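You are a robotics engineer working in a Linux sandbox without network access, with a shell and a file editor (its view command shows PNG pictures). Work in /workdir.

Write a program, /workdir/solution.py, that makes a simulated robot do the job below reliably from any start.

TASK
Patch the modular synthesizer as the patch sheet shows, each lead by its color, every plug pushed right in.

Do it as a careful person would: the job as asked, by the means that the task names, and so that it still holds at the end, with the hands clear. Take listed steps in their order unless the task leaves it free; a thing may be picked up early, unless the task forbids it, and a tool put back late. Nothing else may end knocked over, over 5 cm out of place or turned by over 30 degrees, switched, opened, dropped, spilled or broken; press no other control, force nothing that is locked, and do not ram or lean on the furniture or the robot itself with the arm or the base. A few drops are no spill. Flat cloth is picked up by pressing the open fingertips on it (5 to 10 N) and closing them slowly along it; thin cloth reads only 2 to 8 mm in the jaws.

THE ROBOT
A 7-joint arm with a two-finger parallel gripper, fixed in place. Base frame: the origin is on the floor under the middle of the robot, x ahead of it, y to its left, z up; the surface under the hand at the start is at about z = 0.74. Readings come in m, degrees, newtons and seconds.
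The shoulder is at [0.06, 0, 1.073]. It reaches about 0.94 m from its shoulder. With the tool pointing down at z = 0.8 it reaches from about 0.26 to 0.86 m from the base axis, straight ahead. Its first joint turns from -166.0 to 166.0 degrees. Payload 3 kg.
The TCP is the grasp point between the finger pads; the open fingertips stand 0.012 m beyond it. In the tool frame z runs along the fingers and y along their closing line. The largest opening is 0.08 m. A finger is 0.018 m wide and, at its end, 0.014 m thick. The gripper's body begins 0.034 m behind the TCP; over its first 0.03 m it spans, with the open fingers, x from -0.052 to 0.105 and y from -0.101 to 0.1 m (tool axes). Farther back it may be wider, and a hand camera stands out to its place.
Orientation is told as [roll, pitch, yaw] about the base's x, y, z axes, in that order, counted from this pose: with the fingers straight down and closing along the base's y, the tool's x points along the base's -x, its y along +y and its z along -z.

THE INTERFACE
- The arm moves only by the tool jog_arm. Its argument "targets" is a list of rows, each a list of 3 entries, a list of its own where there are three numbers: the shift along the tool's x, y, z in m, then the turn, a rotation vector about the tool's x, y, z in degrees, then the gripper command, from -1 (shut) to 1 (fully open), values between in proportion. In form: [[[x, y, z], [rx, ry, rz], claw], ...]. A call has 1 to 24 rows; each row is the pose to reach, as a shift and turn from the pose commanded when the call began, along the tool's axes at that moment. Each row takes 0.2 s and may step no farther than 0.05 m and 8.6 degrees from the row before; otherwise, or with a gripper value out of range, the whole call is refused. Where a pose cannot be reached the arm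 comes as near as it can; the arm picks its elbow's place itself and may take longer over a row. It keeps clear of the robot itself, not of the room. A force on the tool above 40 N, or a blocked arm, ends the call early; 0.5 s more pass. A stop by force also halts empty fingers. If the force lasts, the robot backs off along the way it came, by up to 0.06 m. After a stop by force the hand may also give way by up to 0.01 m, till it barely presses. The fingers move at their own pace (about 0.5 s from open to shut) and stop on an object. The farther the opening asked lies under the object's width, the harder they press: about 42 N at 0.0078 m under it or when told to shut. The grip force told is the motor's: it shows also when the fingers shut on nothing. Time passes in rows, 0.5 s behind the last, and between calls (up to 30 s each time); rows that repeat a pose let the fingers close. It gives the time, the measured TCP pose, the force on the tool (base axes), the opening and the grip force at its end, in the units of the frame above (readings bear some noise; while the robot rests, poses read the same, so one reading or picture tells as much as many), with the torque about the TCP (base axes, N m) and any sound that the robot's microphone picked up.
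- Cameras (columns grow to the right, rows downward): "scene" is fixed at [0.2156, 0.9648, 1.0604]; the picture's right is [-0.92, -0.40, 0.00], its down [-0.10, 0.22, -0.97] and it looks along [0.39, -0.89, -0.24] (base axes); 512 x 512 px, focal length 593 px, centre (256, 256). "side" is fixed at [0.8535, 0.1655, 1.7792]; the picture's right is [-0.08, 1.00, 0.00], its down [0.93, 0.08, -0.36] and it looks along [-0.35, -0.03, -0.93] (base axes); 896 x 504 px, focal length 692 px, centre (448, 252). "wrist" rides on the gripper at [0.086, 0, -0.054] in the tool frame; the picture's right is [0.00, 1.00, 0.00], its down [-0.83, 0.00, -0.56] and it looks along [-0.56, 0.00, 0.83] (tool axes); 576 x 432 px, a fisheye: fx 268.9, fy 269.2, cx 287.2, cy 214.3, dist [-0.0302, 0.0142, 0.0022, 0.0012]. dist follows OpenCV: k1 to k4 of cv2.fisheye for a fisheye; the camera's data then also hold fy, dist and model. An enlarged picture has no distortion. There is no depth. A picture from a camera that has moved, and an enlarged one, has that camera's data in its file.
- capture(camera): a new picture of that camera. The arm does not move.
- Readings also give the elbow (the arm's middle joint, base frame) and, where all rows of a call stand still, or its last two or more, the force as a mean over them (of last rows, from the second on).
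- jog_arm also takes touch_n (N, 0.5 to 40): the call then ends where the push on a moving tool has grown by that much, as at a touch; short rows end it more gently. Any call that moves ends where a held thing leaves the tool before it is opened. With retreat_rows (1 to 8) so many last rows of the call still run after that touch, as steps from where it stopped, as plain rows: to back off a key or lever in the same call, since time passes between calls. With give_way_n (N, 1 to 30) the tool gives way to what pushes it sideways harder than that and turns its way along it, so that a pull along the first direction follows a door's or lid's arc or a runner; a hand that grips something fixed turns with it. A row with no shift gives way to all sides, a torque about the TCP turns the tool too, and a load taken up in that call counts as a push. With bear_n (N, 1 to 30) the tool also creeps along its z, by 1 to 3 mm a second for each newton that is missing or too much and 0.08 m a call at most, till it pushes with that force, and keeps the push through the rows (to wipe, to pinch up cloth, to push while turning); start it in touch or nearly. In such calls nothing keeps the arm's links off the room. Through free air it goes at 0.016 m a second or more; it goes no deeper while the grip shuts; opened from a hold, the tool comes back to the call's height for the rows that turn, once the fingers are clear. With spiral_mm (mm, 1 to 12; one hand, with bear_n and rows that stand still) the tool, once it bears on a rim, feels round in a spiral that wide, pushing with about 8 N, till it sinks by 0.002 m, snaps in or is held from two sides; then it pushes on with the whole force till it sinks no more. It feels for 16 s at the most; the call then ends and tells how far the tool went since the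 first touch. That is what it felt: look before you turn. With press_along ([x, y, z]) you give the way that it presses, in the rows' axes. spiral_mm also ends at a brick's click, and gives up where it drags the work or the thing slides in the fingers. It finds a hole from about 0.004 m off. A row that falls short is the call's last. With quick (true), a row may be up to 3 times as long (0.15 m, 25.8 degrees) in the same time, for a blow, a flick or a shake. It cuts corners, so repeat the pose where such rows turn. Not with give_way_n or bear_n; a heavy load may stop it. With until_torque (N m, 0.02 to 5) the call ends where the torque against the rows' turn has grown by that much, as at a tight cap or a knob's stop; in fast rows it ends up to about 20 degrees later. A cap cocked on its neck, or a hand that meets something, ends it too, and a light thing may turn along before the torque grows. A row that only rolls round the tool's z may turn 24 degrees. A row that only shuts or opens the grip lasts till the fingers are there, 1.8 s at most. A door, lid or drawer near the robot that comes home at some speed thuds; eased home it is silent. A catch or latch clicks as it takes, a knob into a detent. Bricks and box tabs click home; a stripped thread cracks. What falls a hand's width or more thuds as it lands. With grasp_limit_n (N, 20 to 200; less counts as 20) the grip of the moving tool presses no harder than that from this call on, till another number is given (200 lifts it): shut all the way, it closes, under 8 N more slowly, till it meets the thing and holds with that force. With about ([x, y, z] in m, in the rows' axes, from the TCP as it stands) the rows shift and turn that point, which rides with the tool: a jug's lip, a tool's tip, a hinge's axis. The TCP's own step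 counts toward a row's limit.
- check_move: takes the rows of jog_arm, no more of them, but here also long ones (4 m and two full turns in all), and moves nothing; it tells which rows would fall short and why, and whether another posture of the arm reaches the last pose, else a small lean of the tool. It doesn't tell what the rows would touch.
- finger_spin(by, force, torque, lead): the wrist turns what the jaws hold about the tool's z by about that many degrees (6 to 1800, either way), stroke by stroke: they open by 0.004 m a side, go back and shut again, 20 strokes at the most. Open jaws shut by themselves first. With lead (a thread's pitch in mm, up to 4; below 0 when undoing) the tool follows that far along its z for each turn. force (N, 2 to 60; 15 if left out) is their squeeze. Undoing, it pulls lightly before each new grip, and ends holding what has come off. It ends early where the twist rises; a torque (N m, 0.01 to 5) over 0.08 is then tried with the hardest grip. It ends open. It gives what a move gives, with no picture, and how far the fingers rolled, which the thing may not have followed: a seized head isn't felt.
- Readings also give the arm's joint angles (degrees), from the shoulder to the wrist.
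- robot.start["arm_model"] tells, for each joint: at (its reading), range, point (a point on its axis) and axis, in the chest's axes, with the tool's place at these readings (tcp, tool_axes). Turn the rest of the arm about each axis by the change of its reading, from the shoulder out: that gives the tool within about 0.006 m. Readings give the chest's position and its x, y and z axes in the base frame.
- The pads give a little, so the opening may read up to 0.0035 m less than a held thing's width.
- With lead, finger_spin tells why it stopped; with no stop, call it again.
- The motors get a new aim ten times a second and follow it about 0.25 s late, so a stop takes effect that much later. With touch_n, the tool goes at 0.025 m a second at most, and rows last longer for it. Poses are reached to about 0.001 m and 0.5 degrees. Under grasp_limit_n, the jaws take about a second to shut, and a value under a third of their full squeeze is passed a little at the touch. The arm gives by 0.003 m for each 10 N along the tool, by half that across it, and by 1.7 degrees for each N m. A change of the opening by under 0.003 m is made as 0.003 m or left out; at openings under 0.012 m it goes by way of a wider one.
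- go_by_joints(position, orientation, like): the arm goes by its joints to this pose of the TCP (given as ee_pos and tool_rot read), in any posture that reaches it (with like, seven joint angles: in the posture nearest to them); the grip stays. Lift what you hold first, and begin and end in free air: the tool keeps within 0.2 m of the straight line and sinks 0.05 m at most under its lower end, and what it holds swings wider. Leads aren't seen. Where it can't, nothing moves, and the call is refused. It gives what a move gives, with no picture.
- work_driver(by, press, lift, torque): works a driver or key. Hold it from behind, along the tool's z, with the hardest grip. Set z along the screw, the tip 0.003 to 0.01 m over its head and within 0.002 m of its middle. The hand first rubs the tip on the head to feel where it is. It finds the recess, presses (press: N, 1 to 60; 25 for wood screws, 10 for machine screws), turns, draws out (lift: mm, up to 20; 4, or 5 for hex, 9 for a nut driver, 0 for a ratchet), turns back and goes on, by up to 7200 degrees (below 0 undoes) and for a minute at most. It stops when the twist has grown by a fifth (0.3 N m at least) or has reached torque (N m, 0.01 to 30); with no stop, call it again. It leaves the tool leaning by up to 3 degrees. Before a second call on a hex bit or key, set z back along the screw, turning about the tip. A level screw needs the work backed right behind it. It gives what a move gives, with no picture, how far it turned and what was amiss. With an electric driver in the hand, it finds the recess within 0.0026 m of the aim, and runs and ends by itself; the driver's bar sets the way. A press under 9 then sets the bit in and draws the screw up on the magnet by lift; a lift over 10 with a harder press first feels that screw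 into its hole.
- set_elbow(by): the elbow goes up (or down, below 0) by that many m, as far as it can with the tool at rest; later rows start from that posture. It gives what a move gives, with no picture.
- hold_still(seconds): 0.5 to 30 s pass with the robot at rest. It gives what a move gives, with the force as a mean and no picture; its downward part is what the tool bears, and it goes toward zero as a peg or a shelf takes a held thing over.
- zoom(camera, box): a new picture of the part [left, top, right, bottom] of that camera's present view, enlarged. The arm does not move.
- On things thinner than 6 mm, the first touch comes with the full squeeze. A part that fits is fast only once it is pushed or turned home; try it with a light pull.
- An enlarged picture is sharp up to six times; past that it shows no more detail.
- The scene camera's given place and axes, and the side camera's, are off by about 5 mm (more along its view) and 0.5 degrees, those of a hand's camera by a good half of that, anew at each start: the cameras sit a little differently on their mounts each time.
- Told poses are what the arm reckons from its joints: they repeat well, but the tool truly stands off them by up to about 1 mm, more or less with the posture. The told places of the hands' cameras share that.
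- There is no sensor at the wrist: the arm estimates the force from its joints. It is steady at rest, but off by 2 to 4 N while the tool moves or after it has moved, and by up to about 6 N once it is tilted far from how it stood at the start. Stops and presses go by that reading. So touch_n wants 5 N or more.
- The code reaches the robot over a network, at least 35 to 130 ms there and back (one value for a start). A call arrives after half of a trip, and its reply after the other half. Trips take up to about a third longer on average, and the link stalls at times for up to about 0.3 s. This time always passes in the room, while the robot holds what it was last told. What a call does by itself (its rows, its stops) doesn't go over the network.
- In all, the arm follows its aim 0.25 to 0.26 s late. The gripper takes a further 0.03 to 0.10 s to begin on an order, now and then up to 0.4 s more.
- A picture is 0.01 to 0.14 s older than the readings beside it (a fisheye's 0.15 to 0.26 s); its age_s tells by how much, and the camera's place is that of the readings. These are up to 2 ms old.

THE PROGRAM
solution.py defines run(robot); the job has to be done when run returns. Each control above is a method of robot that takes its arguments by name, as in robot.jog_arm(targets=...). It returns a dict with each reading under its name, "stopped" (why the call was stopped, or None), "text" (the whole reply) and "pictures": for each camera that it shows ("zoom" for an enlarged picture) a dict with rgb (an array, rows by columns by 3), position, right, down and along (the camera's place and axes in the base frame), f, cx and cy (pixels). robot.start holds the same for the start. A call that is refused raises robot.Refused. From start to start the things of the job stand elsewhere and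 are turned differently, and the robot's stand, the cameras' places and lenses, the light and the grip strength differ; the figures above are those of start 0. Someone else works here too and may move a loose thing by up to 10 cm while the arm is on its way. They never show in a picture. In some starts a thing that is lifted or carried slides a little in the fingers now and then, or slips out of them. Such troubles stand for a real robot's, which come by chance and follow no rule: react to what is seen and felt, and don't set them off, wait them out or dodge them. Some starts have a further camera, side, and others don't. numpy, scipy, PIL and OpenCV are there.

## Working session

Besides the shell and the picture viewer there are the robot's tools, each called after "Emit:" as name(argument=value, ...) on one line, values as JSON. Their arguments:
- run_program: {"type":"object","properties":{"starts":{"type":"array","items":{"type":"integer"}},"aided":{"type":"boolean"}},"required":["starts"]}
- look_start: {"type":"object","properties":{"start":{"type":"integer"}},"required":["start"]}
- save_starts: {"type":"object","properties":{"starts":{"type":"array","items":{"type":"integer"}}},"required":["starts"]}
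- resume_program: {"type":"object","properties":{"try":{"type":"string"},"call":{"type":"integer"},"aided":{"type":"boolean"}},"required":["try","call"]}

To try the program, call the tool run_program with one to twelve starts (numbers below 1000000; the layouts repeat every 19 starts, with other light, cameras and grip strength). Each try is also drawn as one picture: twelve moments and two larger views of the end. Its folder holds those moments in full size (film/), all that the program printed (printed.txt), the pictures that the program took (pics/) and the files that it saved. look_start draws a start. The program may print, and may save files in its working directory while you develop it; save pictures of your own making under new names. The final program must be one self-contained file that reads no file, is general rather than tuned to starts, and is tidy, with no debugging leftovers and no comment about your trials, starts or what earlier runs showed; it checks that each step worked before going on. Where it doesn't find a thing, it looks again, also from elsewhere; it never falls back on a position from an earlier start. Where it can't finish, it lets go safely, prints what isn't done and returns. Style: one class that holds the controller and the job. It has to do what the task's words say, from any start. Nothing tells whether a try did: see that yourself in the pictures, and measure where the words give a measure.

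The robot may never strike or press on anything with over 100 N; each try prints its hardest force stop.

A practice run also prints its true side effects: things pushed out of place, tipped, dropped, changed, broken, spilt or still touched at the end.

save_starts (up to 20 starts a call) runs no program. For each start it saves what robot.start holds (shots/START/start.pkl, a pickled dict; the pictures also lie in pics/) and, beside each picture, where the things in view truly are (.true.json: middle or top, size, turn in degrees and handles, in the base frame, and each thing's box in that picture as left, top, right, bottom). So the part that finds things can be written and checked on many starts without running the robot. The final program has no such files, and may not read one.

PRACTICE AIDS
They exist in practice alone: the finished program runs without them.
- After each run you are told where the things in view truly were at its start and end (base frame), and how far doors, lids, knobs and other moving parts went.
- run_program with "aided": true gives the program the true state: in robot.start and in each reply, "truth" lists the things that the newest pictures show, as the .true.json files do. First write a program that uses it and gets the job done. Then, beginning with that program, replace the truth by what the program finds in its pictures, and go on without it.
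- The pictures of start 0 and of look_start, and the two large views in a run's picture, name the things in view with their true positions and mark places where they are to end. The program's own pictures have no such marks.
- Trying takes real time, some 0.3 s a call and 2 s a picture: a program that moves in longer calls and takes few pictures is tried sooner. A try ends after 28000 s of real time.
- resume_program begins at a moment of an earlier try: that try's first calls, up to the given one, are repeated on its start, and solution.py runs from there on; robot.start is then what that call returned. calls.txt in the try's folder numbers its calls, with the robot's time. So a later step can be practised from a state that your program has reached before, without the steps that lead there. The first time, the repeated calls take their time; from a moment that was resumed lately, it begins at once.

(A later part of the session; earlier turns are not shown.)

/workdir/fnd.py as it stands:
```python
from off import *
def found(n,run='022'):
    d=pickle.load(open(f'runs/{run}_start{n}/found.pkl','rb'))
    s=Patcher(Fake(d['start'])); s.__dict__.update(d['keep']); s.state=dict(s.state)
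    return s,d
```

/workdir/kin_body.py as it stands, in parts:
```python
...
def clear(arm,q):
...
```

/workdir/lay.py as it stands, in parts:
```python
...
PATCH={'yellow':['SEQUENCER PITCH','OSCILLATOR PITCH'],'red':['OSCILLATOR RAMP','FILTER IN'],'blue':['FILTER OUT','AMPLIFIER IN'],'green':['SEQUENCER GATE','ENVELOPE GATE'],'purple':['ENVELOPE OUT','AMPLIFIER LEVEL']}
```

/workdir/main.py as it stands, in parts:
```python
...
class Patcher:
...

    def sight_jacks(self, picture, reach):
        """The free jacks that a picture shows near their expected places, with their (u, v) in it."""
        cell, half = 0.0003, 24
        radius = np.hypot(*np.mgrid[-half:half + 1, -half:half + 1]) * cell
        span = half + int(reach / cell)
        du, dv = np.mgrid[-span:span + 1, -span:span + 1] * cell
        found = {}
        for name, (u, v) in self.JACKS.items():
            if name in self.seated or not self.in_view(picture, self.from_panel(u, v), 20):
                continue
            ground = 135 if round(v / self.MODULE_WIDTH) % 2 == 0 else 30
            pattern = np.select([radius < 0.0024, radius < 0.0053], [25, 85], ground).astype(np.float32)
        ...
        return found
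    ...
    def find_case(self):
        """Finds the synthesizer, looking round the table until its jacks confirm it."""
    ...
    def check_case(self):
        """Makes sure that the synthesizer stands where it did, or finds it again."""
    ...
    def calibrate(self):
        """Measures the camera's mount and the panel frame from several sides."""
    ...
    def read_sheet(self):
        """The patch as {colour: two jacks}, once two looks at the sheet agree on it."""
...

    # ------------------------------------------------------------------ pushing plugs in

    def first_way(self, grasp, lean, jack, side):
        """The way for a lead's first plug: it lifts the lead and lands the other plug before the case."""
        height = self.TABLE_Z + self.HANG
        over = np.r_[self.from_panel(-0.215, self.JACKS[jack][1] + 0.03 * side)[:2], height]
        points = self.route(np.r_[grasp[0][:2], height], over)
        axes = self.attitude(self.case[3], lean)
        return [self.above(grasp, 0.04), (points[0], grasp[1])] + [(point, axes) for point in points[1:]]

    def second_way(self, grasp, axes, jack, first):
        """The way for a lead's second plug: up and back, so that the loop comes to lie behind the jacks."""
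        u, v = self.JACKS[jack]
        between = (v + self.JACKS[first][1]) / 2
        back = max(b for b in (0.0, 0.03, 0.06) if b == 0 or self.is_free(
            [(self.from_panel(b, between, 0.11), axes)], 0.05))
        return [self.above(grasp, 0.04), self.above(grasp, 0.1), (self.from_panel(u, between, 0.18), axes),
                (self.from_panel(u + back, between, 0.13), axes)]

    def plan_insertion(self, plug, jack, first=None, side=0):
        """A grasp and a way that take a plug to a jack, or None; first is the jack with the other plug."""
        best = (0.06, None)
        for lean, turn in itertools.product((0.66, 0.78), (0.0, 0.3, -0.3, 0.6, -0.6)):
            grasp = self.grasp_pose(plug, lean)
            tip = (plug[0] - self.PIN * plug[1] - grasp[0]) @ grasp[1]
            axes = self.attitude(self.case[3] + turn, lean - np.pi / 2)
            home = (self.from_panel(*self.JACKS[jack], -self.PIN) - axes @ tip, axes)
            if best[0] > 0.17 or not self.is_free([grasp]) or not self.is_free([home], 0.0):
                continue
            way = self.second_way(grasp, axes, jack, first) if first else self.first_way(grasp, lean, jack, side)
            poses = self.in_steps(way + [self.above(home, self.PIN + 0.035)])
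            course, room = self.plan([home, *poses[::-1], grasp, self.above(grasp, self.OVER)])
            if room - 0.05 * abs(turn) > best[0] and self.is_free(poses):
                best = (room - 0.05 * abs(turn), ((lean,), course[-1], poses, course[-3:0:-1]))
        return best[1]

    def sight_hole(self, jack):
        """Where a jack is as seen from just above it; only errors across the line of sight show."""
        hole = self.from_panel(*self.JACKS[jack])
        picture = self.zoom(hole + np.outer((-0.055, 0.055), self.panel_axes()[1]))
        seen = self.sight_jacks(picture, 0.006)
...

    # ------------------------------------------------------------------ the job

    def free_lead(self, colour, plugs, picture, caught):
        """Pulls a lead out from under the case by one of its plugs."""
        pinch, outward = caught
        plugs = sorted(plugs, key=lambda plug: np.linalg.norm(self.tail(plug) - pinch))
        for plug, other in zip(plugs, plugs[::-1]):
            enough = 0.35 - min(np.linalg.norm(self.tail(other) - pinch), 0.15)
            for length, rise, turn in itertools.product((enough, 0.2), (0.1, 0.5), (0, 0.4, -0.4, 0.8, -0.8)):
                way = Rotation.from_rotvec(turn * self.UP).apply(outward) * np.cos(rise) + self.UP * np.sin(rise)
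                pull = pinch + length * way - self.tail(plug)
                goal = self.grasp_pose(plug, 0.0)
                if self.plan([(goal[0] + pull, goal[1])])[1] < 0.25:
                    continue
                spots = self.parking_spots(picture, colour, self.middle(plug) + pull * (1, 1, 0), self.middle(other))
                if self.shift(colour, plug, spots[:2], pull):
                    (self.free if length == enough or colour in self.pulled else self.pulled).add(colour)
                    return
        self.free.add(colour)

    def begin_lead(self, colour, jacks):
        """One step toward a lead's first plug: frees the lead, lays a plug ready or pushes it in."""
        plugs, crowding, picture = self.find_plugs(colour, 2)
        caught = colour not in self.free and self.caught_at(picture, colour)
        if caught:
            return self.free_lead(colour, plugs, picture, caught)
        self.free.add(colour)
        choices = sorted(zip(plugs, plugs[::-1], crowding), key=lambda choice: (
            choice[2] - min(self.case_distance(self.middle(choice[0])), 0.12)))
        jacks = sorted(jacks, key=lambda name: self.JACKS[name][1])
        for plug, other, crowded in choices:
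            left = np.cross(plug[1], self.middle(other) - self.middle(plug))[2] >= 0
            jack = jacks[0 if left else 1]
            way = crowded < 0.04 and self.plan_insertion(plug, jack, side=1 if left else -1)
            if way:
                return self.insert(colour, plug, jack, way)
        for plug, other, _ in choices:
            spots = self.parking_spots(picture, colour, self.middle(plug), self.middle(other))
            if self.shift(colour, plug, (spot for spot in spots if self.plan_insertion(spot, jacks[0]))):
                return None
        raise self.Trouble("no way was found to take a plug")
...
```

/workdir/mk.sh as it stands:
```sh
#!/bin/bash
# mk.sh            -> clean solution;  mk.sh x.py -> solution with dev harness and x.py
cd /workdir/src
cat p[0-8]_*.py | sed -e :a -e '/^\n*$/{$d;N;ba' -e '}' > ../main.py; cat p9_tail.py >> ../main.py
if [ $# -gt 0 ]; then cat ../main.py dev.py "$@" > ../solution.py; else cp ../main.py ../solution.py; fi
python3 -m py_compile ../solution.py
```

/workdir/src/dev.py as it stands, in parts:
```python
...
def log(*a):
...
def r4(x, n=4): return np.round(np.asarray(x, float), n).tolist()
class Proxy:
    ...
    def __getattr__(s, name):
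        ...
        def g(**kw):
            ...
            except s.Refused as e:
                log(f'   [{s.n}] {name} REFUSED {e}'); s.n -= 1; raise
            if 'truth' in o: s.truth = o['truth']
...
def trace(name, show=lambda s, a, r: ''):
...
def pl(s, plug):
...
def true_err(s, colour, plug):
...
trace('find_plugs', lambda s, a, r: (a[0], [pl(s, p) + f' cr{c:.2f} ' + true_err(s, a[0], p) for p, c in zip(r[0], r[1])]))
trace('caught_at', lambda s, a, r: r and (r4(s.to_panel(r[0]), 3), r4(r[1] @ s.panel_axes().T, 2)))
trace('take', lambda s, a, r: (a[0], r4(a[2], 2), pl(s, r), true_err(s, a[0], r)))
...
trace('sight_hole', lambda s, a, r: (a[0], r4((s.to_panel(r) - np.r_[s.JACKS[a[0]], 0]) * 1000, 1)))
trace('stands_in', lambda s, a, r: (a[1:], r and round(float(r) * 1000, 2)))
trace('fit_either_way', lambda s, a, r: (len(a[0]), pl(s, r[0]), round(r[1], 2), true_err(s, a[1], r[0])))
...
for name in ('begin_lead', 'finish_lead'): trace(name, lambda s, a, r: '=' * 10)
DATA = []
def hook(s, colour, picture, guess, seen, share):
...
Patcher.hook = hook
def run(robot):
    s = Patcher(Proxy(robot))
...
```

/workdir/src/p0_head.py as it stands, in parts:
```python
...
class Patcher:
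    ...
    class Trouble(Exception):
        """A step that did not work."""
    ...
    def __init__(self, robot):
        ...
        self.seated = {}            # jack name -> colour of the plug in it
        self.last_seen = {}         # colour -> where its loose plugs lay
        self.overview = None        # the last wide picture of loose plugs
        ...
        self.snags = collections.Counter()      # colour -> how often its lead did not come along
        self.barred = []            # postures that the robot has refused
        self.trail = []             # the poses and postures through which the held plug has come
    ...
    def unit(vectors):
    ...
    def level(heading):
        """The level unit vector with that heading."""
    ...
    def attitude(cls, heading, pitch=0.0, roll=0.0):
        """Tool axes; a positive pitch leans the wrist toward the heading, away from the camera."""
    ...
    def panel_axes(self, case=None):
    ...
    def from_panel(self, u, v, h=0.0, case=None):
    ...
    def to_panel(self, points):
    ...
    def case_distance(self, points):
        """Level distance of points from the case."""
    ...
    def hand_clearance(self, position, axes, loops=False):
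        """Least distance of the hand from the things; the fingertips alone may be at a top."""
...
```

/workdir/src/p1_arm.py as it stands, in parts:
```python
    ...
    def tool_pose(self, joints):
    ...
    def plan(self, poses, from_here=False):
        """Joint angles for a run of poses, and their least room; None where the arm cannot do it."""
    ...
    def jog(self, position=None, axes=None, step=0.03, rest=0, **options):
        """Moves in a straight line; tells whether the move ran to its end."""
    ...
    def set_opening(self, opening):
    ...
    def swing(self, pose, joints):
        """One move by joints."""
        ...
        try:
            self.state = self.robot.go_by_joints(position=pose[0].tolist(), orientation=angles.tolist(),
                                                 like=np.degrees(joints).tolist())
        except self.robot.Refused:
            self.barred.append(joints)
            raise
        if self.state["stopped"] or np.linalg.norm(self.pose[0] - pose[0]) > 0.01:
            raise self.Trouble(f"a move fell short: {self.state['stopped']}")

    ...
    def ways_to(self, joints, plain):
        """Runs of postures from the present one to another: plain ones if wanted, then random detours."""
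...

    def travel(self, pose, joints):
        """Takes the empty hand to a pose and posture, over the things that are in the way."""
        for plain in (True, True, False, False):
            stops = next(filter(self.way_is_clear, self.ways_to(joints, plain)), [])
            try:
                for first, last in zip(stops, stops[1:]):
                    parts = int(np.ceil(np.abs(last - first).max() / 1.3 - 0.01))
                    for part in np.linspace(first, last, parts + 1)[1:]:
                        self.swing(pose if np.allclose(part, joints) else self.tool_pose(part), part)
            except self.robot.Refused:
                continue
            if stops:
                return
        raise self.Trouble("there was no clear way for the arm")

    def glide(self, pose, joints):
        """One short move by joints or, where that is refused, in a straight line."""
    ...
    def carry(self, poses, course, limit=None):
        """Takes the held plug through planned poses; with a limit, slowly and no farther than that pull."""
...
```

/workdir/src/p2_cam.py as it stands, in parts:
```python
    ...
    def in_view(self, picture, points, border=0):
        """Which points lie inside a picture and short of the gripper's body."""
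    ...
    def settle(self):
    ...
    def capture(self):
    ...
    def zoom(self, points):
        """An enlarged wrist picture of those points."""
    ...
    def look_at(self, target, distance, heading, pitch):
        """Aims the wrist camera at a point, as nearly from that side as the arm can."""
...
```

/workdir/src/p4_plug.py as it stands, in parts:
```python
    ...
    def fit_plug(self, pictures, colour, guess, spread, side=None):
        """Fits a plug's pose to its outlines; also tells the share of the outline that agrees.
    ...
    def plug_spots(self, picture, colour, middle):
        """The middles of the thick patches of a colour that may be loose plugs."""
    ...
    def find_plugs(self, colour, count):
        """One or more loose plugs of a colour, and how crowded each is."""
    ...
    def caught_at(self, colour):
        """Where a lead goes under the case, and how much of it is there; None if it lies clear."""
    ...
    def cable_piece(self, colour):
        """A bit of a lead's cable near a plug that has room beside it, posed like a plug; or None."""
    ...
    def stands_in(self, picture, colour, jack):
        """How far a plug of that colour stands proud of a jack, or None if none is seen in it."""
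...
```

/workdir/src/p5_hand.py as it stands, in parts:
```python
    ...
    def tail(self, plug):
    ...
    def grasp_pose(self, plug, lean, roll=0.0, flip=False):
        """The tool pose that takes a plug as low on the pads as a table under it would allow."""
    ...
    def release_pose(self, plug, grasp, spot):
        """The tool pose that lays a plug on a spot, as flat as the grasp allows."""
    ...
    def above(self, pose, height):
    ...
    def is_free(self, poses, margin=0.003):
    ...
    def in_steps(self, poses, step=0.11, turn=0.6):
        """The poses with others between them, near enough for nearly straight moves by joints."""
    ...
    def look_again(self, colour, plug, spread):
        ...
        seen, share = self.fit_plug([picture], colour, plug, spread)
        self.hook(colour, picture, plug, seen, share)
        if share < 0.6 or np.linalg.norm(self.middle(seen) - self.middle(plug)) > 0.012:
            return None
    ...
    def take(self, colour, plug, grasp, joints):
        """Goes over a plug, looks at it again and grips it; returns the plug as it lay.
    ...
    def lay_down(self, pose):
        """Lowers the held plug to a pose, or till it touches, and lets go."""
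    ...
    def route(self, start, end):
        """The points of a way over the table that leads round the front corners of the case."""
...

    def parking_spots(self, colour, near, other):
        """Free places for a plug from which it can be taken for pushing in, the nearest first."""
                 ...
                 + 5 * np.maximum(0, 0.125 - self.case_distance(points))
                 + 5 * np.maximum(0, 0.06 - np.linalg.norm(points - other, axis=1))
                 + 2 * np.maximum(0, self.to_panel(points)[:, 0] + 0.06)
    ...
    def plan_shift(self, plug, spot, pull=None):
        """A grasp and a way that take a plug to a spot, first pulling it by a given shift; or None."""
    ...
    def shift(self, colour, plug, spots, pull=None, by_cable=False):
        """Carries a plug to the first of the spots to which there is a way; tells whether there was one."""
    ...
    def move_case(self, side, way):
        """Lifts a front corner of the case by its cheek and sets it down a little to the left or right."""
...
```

```bash
cd /workdir; awk '{print $(NF-1)}' t18.out | sort -n | tr '\n' ' ' | cut -c1-60; awk '{print $(NF-1)}' t18.out | sort -g | tail -4 | tr '\n' ' '; cat > ed.py <<'P'
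def sub(p,a,b,n=1):
    s=open(p).read(); assert a in s,(p,a); open(p,'w').write(s.replace(a,b))
def cut(p,a,b,new):
    s=open(p).read(); i=s.index(a); j=s.index(b,i) if b else len(s); open(p,'w').write(s[:i]+new+s[j:])
H,A,C,S,G,D,I,J=('/workdir/src/'+f+'.py' for f in 'p0_head p1_arm p2_cam p3_synth p4_plug p5_hand p6_insert p7_job'.split())
DEV='/workdir/src/dev.py'
P
python3 - <<'P'
from ed import *
sub(A,'''        try:
            self.state = self.robot.go_by_joints(position=pose[0].tolist(), orientation=angles.tolist(),
                                                 like=np.degrees(joints).tolist())
        except self.robot.Refused:
            self.barred.append(joints)
            raise
''','''        self.state = self.robot.go_by_joints(position=pose[0].tolist(), orientation=angles.tolist(),
                                             like=np.degrees(joints).tolist())
''')
cut(A,"    def travel","    def glide",'''    def travel(self, pose, joints):
        """Takes the empty hand to a pose and posture, over the things that are in the way."""
        for plain in (True, False, False):
            stops = next(filter(self.way_is_clear, self.ways_to(joints, plain)), None)
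            if not stops:
                break
            with contextlib.suppress(self.robot.Refused):
                for first, last in zip(stops, stops[1:]):
                    parts = int(np.ceil(np.abs(last - first).max() / 1.3 - 0.01))
                    for part in np.linspace(first, last, parts + 1)[1:]:
                        self.swing(pose if np.allclose(part, joints) else self.tool_pose(part), part)
                return
        self.barred.append(joints)
        raise self.Trouble("there was no clear way for the arm")

''')
sub(H,"# postures that the robot has refused","# postures that the arm could not get to")
sub(D,"        self.hook(colour, picture, plug, seen, share)\n","")
open(I,'w').write('''    # ------------------------------------------------------------------ pushing plugs in

    def first_way(self, grasp, lean, jack, side, out):
        """The way for a lead's first plug: it lifts the lead and lands the other plug before the case."""
        height = self.TABLE_Z + self.HANG
        over = np.r_[self.from_panel(-out, np.clip(self.JACKS[jack][1] + 0.03 * side, -0.14, 0.14))[:2], height]
        droop = 0.09 * self.panel_axes()[0]     # the free plug hangs this far behind the held one
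        points = np.array(self.route(np.r_[grasp[0][:2], height] + droop, over + droop)) - droop
        axes = self.attitude(self.case[3], lean)
        return [self.above(grasp, 0.04), (points[0], grasp[1])] + [(point, axes) for point in points[1:]]

    def second_way(self, grasp, axes, jack, first):
        """The way for a lead's second plug: up and back, so that the loop comes to lie behind the jacks."""
        u, v = self.JACKS[jack]
        between = (v + self.JACKS[first][1]) / 2
        back = max(b for b in (0.0, 0.03, 0.06) if b == 0 or self.is_free(
            [(self.from_panel(b, between, 0.11), axes)], 0.05))
        return [self.above(grasp, 0.04), self.above(grasp, 0.1), (self.from_panel(u, between, 0.18), axes),
                (self.from_panel(u + back, between, 0.13), axes)]

    def plan_insertion(self, plug, jack, first=None, side=0):
        """A grasp and a way that take a plug to a jack, or None; first is the jack with the other plug."""
        best = (0.06, None)
        for out, turn, lean in itertools.product((0.25,) if first else (0.25, 0.215), (0.0, 0.2, -0.2, 0.45, -0.45),
                                                 (0.66, 0.78)):
            grasp = self.grasp_pose(plug, lean)
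            tip = (plug[0] - self.PIN * plug[1] - grasp[0]) @ grasp[1]
            axes = self.attitude(self.case[3] + turn, lean - np.pi / 2)
            home = (self.from_panel(*self.JACKS[jack], -self.PIN) - axes @ tip, axes)
            if best[0] > 0.12 or not self.is_free([grasp, home]):
                continue
            way = self.second_way(grasp, axes, jack, first) if first else self.first_way(grasp, lean, jack, side, out)
            poses = self.in_steps(way + [self.above(home, self.PIN + 0.035)])
            course, room = self.plan([home, *poses[::-1], grasp, self.above(grasp, self.OVER)])
            if room - 0.1 * abs(turn) > best[0] and self.is_free(poses):
                best = (room - 0.1 * abs(turn), (grasp, course[-1], poses, course[-3:0:-1]))
        return best[1]

    def sight_hole(self, jack):
        """Where a jack is as seen from just above it; only errors across the line of sight show."""
        hole = self.from_panel(*self.JACKS[jack])
        picture = self.zoom(hole + np.outer((-0.055, 0.055), self.panel_axes()[1]))
        seen = self.sight_jacks(picture, 0.006)
        if not seen:
            return None
        error = np.r_[np.median([seen[name] - self.JACKS[name] for name in seen], axis=0), 0] @ self.panel_axes()
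        sight = self.unit(hole - picture["position"])
        return hole + error - (error @ sight) * sight

    def sight_tip(self, colour, front, axis):
        """The held plug's tip in the tool frame; None if the plug has turned in the fingers."""
        position, axes = self.pose
        held = (position + axes @ front, axes @ axis)
        picture = self.zoom(held[0] + np.outer((-0.022, 0.046), held[1]))
        turned, share = self.fit_plug([picture], colour, held, (0.003, 0.001, 0.001, 0.005, 0.15), axes[:, 1])
        if share > 0.4 and turned[1] @ held[1] < np.cos(0.3):
            return None
        seen, share = self.fit_plug([picture], colour, held, (0.003, 0.001, 0.0001, 0.005, 0.002), axes[:, 1])
        seen = seen if share > 0.3 else held
        return (seen[0] - self.PIN * seen[1] - position) @ axes

    def move_tip(self, tip, point, axes, **options):
        """Moves a point of the tool frame to a place; returns the height at which it ends."""
        self.jog(point - self.pose[1] @ tip, axes, **options)
        return (self.pose[0] + self.pose[1] @ tip)[2]

    def feel_for(self, hole, tip):
        """Feels for a hole with the pin's tip; tells whether the pin has sunk into it."""
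        axes = self.pose[1]
        for u, v in ((0, 0), (1.8, 0), (-1.8, 0), (3.6, 0), (-3.6, 0), (0.9, 1.5), (-0.9, -1.5), (-0.9, 1.5),
                     (0.9, -1.5), (5.4, 0), (-5.4, 0)):
            aim = hole + (v * axes[:, 1] - u * self.unit(axes[:, 0] * (1, 1, 0))) / 1000
            self.move_tip(tip, aim + 0.004 * self.UP, axes, step=0.015, rest=2)
            self.move_tip(tip, aim + 0.003 * self.UP, axes, rest=2)
            if self.move_tip(tip, aim - 0.007 * self.UP, axes, step=0.001, rest=2, touch_n=7) < hole[2] - 0.0025:
                return True
            self.jog(self.pose[0] + 0.006 * self.UP)
        return False

    def push(self, depth):
        """Pushes straight down by that much at the most, and eases off; tells whether a plug snapped in."""
        self.jog(self.pose[0] - depth * self.UP, step=0.001, rest=3, touch_n=28)
        snapped = "snap" in self.state["text"]
        self.jog(self.pose[0] + 0.00022 * max(0, self.state["wrist_force"][2] - 3) * self.UP, rest=2)
        return snapped

    def put_aside(self, colour, plug, grasp, jack):
        """Takes the held plug from over the panel to a free spot before the case."""
        self.jog(self.pose[0] + 0.05 * self.UP, step=0.005)
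        v = self.JACKS[jack][1]
        beside = 0.0 if colour in self.seated.values() else -0.12 * np.sign(v)
        for spot in self.parking_spots(colour, self.from_panel(-0.18, v + beside, -self.CASE_HEIGHT),
                                       self.from_panel(-0.14, v, -self.CASE_HEIGHT)):
            end = self.release_pose(plug, grasp, spot)
            poses = self.in_steps([self.above(self.pose, 0.05), self.above(end, 0.14), self.above(end, 0.04)])
            course, _ = self.plan([*poses, end], from_here=True)
            if course and self.is_free(poses):
                self.carry(poses, course)
                self.last_seen[colour] = end[0]
                return self.lay_down(end)
        return None

    def insert(self, colour, plug, jack, way):
        """Takes a lying plug and pushes it into a jack."""
        grasp, joints, poses, course = way
        rising = sum(np.allclose(pose[0][:2], grasp[0][:2]) for pose in poses)
        plug = self.take(colour, plug, grasp, joints)
        if self.state["opening"] > 0.0125:
            raise self.Trouble("the fingers got more than the plug")
        grasp = position, axes = self.pose
        front, axis = (plug[0] - position) @ axes * (1, 0, 1), self.unit(plug[1] @ axes * (1, 0, 1))
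        self.jog(position + 0.04 * self.UP)
        self.carry(poses[1:rising], course[1:rising], limit=11)
        self.carry(poses[rising:], course[rising:])
        self.settle()
        hole, tip = self.sight_hole(jack), self.sight_tip(colour, front, axis)
        if hole is None or tip is None or not self.feel_for(hole, tip):
            self.put_aside(colour, plug, grasp, jack)
            raise self.Trouble("the plug did not find its jack")
        snapped = self.push((self.pose[0] + self.pose[1] @ tip - hole)[2] + self.PIN + 0.005)
        self.set_opening(self.GAP)
        self.seated[jack], self.trail = colour, []
        self.last_seen[colour] = self.from_panel(-0.15, self.JACKS[jack][1], -self.CASE_HEIGHT)
        position, axes = self.pose
        self.jog(position - 0.04 * axes[:, 2], step=0.01)
        self.jog(position - 0.06 * axes[:, 2] + 0.07 * self.UP)
        if not snapped:
            self.make_sure(jack)

    def press_home(self, jack):
        """Shuts the fingertips on a standing plug's boot and presses on the shoulder of its barrel."""
        for turn, pitch in itertools.product((0, 0.4, -0.4), (-0.15, 0.15, -0.45)):
            axes = self.attitude(self.case[3] + turn, pitch)
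            grasp = (self.from_panel(*self.JACKS[jack], 0.036) - 0.012 * axes[:, 2], axes)
            start = (grasp[0] + 0.07 * self.UP - 0.03 * self.level(self.case[3] + turn), axes)
            course, room = self.plan([start, grasp])
            if room > 0.1 and self.hand_clearance(*grasp) > 0.002:
                self.set_opening(self.GAP)
                self.travel(start, course[0])
                self.jog(*grasp, step=0.005, rest=2, touch_n=10)
                self.set_opening(0.0)
                if 0.002 < self.state["opening"] < 0.013:
                    self.push(0.02)
                self.set_opening(self.GAP)
                self.jog(*start, step=0.015)
                return

    def make_sure(self, jack):
        """Looks at the plug in a jack, and presses it home as long as it stands proud."""
        colour, spot = self.seated[jack], self.from_panel(*self.JACKS[jack])
        for turn in (0.3, -0.3, 0.0, 0.7, -0.7, 0.0):
            self.look_at(spot + 0.015 * self.UP, 0.22, self.case[3] + turn, -0.4)
            picture = self.zoom(spot + np.outer((-0.02, 0.05), self.UP))
            proud = self.stands_in(picture, colour, jack)
            if proud is None and jack in self.sight_jacks(picture, 0.003, among=[jack]):
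                del self.seated[jack]
                raise self.Trouble(f"its plug was not in {jack}")
            if proud is not None and proud < 0.002:
                self.sure.add(jack)
                return
            if proud is not None:
                self.press_home(jack)
        raise self.Trouble(f"its plug was not seen to be right in {jack}")

''')
sub(S,"def sight_jacks(self, picture, reach):","def sight_jacks(self, picture, reach, among=None):")
sub(S,'''        for name, (u, v) in self.JACKS.items():
            if name in self.seated or not self.in_view(picture, self.from_panel(u, v), 20):
''','''        for name in among or [name for name in self.JACKS if name not in self.seated]:
            u, v = self.JACKS[name]
            if not self.in_view(picture, self.from_panel(u, v), 20):
''')
sub(H,"        self.last_seen = {} ","        self.sure = set()           # the jacks whose plugs have been seen to be right in\n        self.last_seen = {} ")
open(J,'w').write('''    # ------------------------------------------------------------------ the job

    def free_lead(self, colour, plugs, pinch, hidden):
        """Pulls a lead out from under the case, or first moves the case if a foot stands in its loop."""
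        inward = self.unit((pinch - np.mean([self.middle(plug) for plug in plugs], axis=0)) * (1, 1, 0))
        u, v, _ = self.to_panel(pinch)
        foot = self.from_panel(self.FRONT_FOOT[0], self.FRONT_FOOT[1] * np.sign(v)) - pinch
        across = np.cross(inward, foot)[2]
        if abs(across) < 0.025 + 0.01 * self.snags[colour] and foot @ inward < hidden / 2:
            self.snags[colour] = 0
            return self.move_case(np.sign(v), np.sign(across))
        self.pulls[colour] += 1
        outward = self.unit(np.array([-1, 0, 0] if u < -0.06 else [-0.4, np.sign(v), 0])) @ self.panel_axes()
        for share, rise, turn, plug in itertools.product((1, 0.6), (0.25, 0.5), (0, 0.4, -0.4, 0.8, -0.8), plugs):
            length = np.linalg.norm(self.tail(plug) - pinch) + share * (hidden + 0.02)
            way = Rotation.from_rotvec(turn * self.UP).apply(outward) * np.cos(rise) + self.UP * np.sin(rise)
            pull = pinch + length * way - self.tail(plug)
            goal = self.grasp_pose(plug, 0.0)
            if self.plan([(goal[0] + pull, goal[1])])[1] > 0.25:
                other = plugs[0] if plug is plugs[-1] else plugs[-1]
                spots = self.parking_spots(colour, self.middle(plug) + pull * (1, 1, 0), self.middle(other))
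                if self.shift(colour, plug, spots[:2], pull):
                    return None
        raise self.Trouble("no way was found to pull it from under the case")

    def begin_lead(self, colour, jacks, troubles):
        """One step toward a lead's first plug: frees the lead, lays a plug ready or pushes it in."""
        plugs, crowding = self.find_plugs(colour, 2)
        caught = self.pulls[colour] < 3 + self.snags[colour] and self.caught_at(colour)
        if caught:
            return self.free_lead(colour, plugs, *caught)
        choices = sorted(zip(plugs, plugs[::-1], crowding), reverse=troubles % 2 == 1, key=lambda choice: (
            choice[2] - min(self.case_distance(self.middle(choice[0])), 0.12)))
        jacks = sorted(jacks, key=lambda name: self.JACKS[name][1])
        for plug, other, crowded in choices:
            left = np.cross(plug[1], self.middle(other) - self.middle(plug))[2] >= 0
            jack = jacks[0 if left else 1]
            way = crowded < 0.04 and self.plan_insertion(plug, jack, side=1 if left else -1)
            if way:
                return self.insert(colour, plug, jack, way)
        for plug, other, _ in choices:
            spots = self.parking_spots(colour, self.middle(plug), self.middle(other), self.middle(plug))
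            if self.shift(colour, plug, (spot for spot in spots if self.plan_insertion(spot, jacks[0]))):
                return None
        raise self.Trouble("no way was found to take a plug")

    def finish_lead(self, colour, jacks):
        """One step toward a lead's second plug: lays it ready or pushes it in."""
        jack, first = sorted(jacks, key=lambda name: name in self.seated)
        (plug,), (crowded,) = self.find_plugs(colour, 1)
        way = crowded < 0.04 and self.plan_insertion(plug, jack, first)
        if way:
            return self.insert(colour, plug, jack, way)
        spots = self.parking_spots(colour, self.from_panel(-0.18, self.JACKS[first][1], -self.CASE_HEIGHT),
                                   self.middle(plug))
        spots.sort(key=lambda spot: not self.plan_insertion(spot, jack, first))
        if not self.shift(colour, plug, spots):
            raise self.Trouble("no way was found to take the plug")
        return None

    def stir(self, colour):
        """Drags a lead aside by its cable, so that its plugs come to lie otherwise."""
        place = self.last_seen.setdefault(colour, self.from_panel(-0.14, 0, -self.CASE_HEIGHT))
        self.look_at(place, 0.32, self.case[3], 0.4)
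        self.overview = self.capture()
        piece = self.cable_piece(colour)
        if piece and not self.caught_at(colour):
            middle = self.middle(piece)
            aside = middle + 0.1 * self.unit(middle - place)
            self.shift(colour, piece, self.parking_spots(colour, aside, middle, place), by_cable=True)

    def recover(self):
        """Takes a held plug back to where it was picked up, and lifts the hand clear."""
        if self.trail and self.state["opening"] > 0.001:
            try:
                for pose, joints in self.trail[:0:-1]:
                    self.glide(pose, joints)
                self.lay_down(self.trail[0][0])
            except self.Trouble:
                self.jog(self.trail[0][0][0] + 0.01 * self.UP, step=0.01, touch_n=10)
        self.trail = []
        self.set_opening(max(self.opening, self.GAP))
        self.jog(np.r_[self.pose[0][:2], max(self.pose[0][2], self.TABLE_Z + 0.14)])

    def attempt(self, colour, step, *arguments):
        """Runs a step and clears up after it if it goes wrong; tells whether it worked."""
        try:
            step(*arguments)
            return True
        except (self.Trouble, self.robot.Refused) as trouble:
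            print(f"{colour} lead: {trouble}")
            self.snags[colour] += isinstance(trouble, self.Snag)
            self.recover()
            return False

    def advance(self, colour, jacks, troubles):
        """The next step for a lead."""
        self.check_case()
        if any(jack in self.seated for jack in jacks):
            self.finish_lead(colour, jacks)
        else:
            self.begin_lead(colour, jacks, troubles)

    def patch_lead(self, colour, jacks):
        """Works on a lead until both its plugs are in, or too much has gone wrong."""
        troubles = 0
        for _ in range(12):
            if troubles == 4 or all(jack in self.seated for jack in jacks):
                return
            if not self.attempt(colour, self.advance, colour, jacks, troubles):
                troubles += 1
                if troubles % 2 == 0:
                    self.attempt(colour, self.stir, colour)

    def patch_row(self, patch):
        """Patches some leads and looks all plugs over, again and again while something is amiss."""
        for _ in range(3):
            for colour, jacks in patch.items():
                self.patch_lead(colour, jacks)
            self.sure.clear()
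            self.attempt("any", self.check_case)
            for jack, colour in list(self.seated.items()):
                self.attempt(colour, self.make_sure, jack)
            if all(jack in self.seated for jacks in patch.values() for jack in jacks):
                return

    def survey(self):
        """Finds the synthesizer, reads the sheet and notes where the leads lie."""
        self.find_case()
        self.calibrate()
        patch = self.read_sheet()
        for v in (0.33, -0.33):
            place = self.from_panel(-0.07, v, -self.CASE_HEIGHT)
            self.look_at(place, 0.36, self.case[3], 0.3)
            picture = self.capture()
            for colour in patch:
                spots = [spot for spot in self.plug_spots(picture, colour, place) if self.to_panel(spot)[0] < 0.08]
                if len(spots) >= 2:
                    self.last_seen[colour] = np.median(spots, axis=0)
        return patch

    def run(self):
        """The job: the back row of jacks first, since plugs in the front row would be in the hand's way."""
        for _ in range(3):
            try:
                patch = self.survey()
                break
            except (self.Trouble, self.robot.Refused) as trouble:
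                print(trouble)
        else:
            print("Not done: no lead is patched.")
            return
        order = sorted(patch, key=lambda colour: abs(self.to_panel(self.last_seen.get(colour, self.case[:3]))[1]))
        rows = {colour: min(self.JACKS[jack][0] for jack in patch[colour]) for colour in order}
        for row in sorted(set(rows.values()), reverse=True):
            self.patch_row({colour: patch[colour] for colour in order if rows[colour] == row})
        self.attempt("any", self.check_case)
        missing = [f"{colour} plug in {jack}" for colour in patch for jack in patch[colour] if jack not in self.sure]
        print("Not done: " + ", ".join(missing) if missing else "All leads are patched.")
''')
sub(D,"def parking_spots(self, colour, near, other):","def parking_spots(self, colour, near, *avoid):")
sub(D,"+ 5 * np.maximum(0, 0.06 - np.linalg.norm(points - other, axis=1))","+ sum(5 * np.maximum(0, 0.06 - np.linalg.norm(points - place, axis=1)) for place in avoid)")
cut(DEV,"trace('caught_at'","trace('stands_in'",'''trace('caught_at', lambda s, a, r: r and (r4(s.to_panel(r[0]), 3), round(r[1], 3)))
def att(s, R): return np.round(Rotation.from_matrix(s.panel_axes() @ R @ s.TOOL_DOWN).as_euler('xyz', degrees=True)).astype(int).tolist()
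trace('take', lambda s, a, r: (a[0], att(s, a[2][1]), pl(s, r), true_err(s, a[0] or '', r)))
trace('plan_insertion', lambda s, a, r: (pl(s, a[0]), a[1], r is not None))
trace('plan_shift', lambda s, a, r: (pl(s, a[0]), '->', pl(s, a[1]), len(a) > 2 and a[2] is not None and r4(a[2] @ s.panel_axes().T, 2), r is not None))
trace('feel_for', lambda s, a, r: (r, att(s, s.pose[1])))
trace('push', lambda s, a, r: r)
trace('move_case', lambda s, a, r: r4(a))
trace('put_aside'); trace('stir'); trace('press_home')
trace('cable_piece', lambda s, a, r: r and pl(s, r))
trace('sight_hole', lambda s, a, r: (a[0], r is not None and r4((s.to_panel(r) - np.r_[s.JACKS[a[0]], 0]) * 1000, 1)))
def tip_err(s, a, r):
    T = [t for t in (s.robot.truth or []) if t['name'] == a[0] + ' patch plug']
    if not T or r is None: return r is not None
    t = min(T, key=lambda t: np.linalg.norm(t['centre'] - s.pose[0]))
    return r4((np.array(t['centre']) - 0.0255 * s.UP - s.pose[0] - s.pose[1] @ r) @ s.panel_axes().T * 1000, 1), 'T', t.get('tilt')
trace('sight_tip', tip_err)
''')
cut(DEV,"DATA = []","def run(robot)","")
sub(DEV,"REFUSED {e}')","REFUSED {e} {str(kw)[:0] + str([r4(v, 2) for v in kw.values()]) if name[0] == \"g\" else \"\"}')")
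P
cat > lg.sh <<'P'
#!/bin/bash
# lg.sh run_start  -> short log
grep -v '^   \[' runs/$1/log.txt | grep -v '^fit_panel\|^plan_ins\|^fit_either\|^caught_at None\|^read_sheet\|_lead ==\|^plan_shift.*False) \|^sight_hole\|^feel_for (True\|^push True\|^stands_in.* -\?[01]\.' | tr -d "'(),"  | sed 's/ err\[[^]]*\] T[-0-9]*//g' | cut -c1-${2:-150}
P
./mk.sh x0.py; cat > t21.py <<'P'
from fnd import *
from lay import PATCH
from multiprocessing import Pool
def f(n):
    s,d=found(n); line=f'{n}: '
    for c,(plugs,cr,pic) in d['found'].items():
        s.overview=pic; s.last_seen[c]=np.mean([s.middle(p) for p in plugs],0)
        s.insert=lambda *a:res.append('I'); s.move_case=lambda *a:res.append(f'MOVE{r4(a)}')
        s.find_plugs=lambda *a:(plugs,cr); s.take=lambda *a:res.append('shift'); s.jog=s.lay_down=lambda *a,**k:0
        s.carry=lambda p,c,l=None:res.append('pull' if l else '')
        res=[]; t=time.time()
        try: s.begin_lead(c,PATCH[c],0)
        except s.Trouble as e: res.append(str(e))
        s.last_seen[c]=np.mean([s.middle(p) for p in plugs],0)
        line+=f"{c[:3]} {''.join(res)} {time.time()-t:.0f}s{'' if s.cable_piece(c) else ' nopiece'} | "
    return line
print(*Pool(2).map(f,(0,1,2,3,4,8,9,10,11,12,13)),sep='\n')
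P
OMP_NUM_THREADS=1 python3 t21.py
```

```text
-35 -15 -14 -5 -4 -1 -1 -1 -1 -1 +0 +0 +1 +1 +1 +1 +1 +1 +1 
+9 +9 +9 +11 0: yel shiftpull 2s | gre shift 4s | red I 0s | pur I 0s | blu shift 1s | 
1: yel shift 1s | gre I 1s | red I 0s | pur I 0s | blu shift 1s | 
2: yel shift 1s | gre I 0s | red shift 2s | pur shift 4s | blu shift 1s | 
3: yel I 0s | gre I 0s | red I 0s | pur I 0s | blu shift 1s | 
4: yel shift 1s | gre I 0s | red I 0s | pur I 2s | blu I 0s | 
8: yel MOVE[-1.0, -1.0] 0s | gre shift 3s | red I 0s | pur I 0s | blu I 0s | 
9: yel shift 1s | gre I 0s | red I 0s | pur I 0s | blu shift 1s | 
10: yel shift 1s | gre I 0s | red I 0s | pur I 0s | blu shift 0s | 
11: yel shift 1s | gre I 2s | red I 0s | pur I 0s | blu MOVE[1.0, 1.0] 0s | 
12: yel I 0s | gre shift 3s | red shift 1s | pur I 0s | blu MOVE[1.0, -1.0] 0s | 
13: yel shiftpull 1s | gre I 0s | red I 0s | pur I 0s | blu I 0s | 
```

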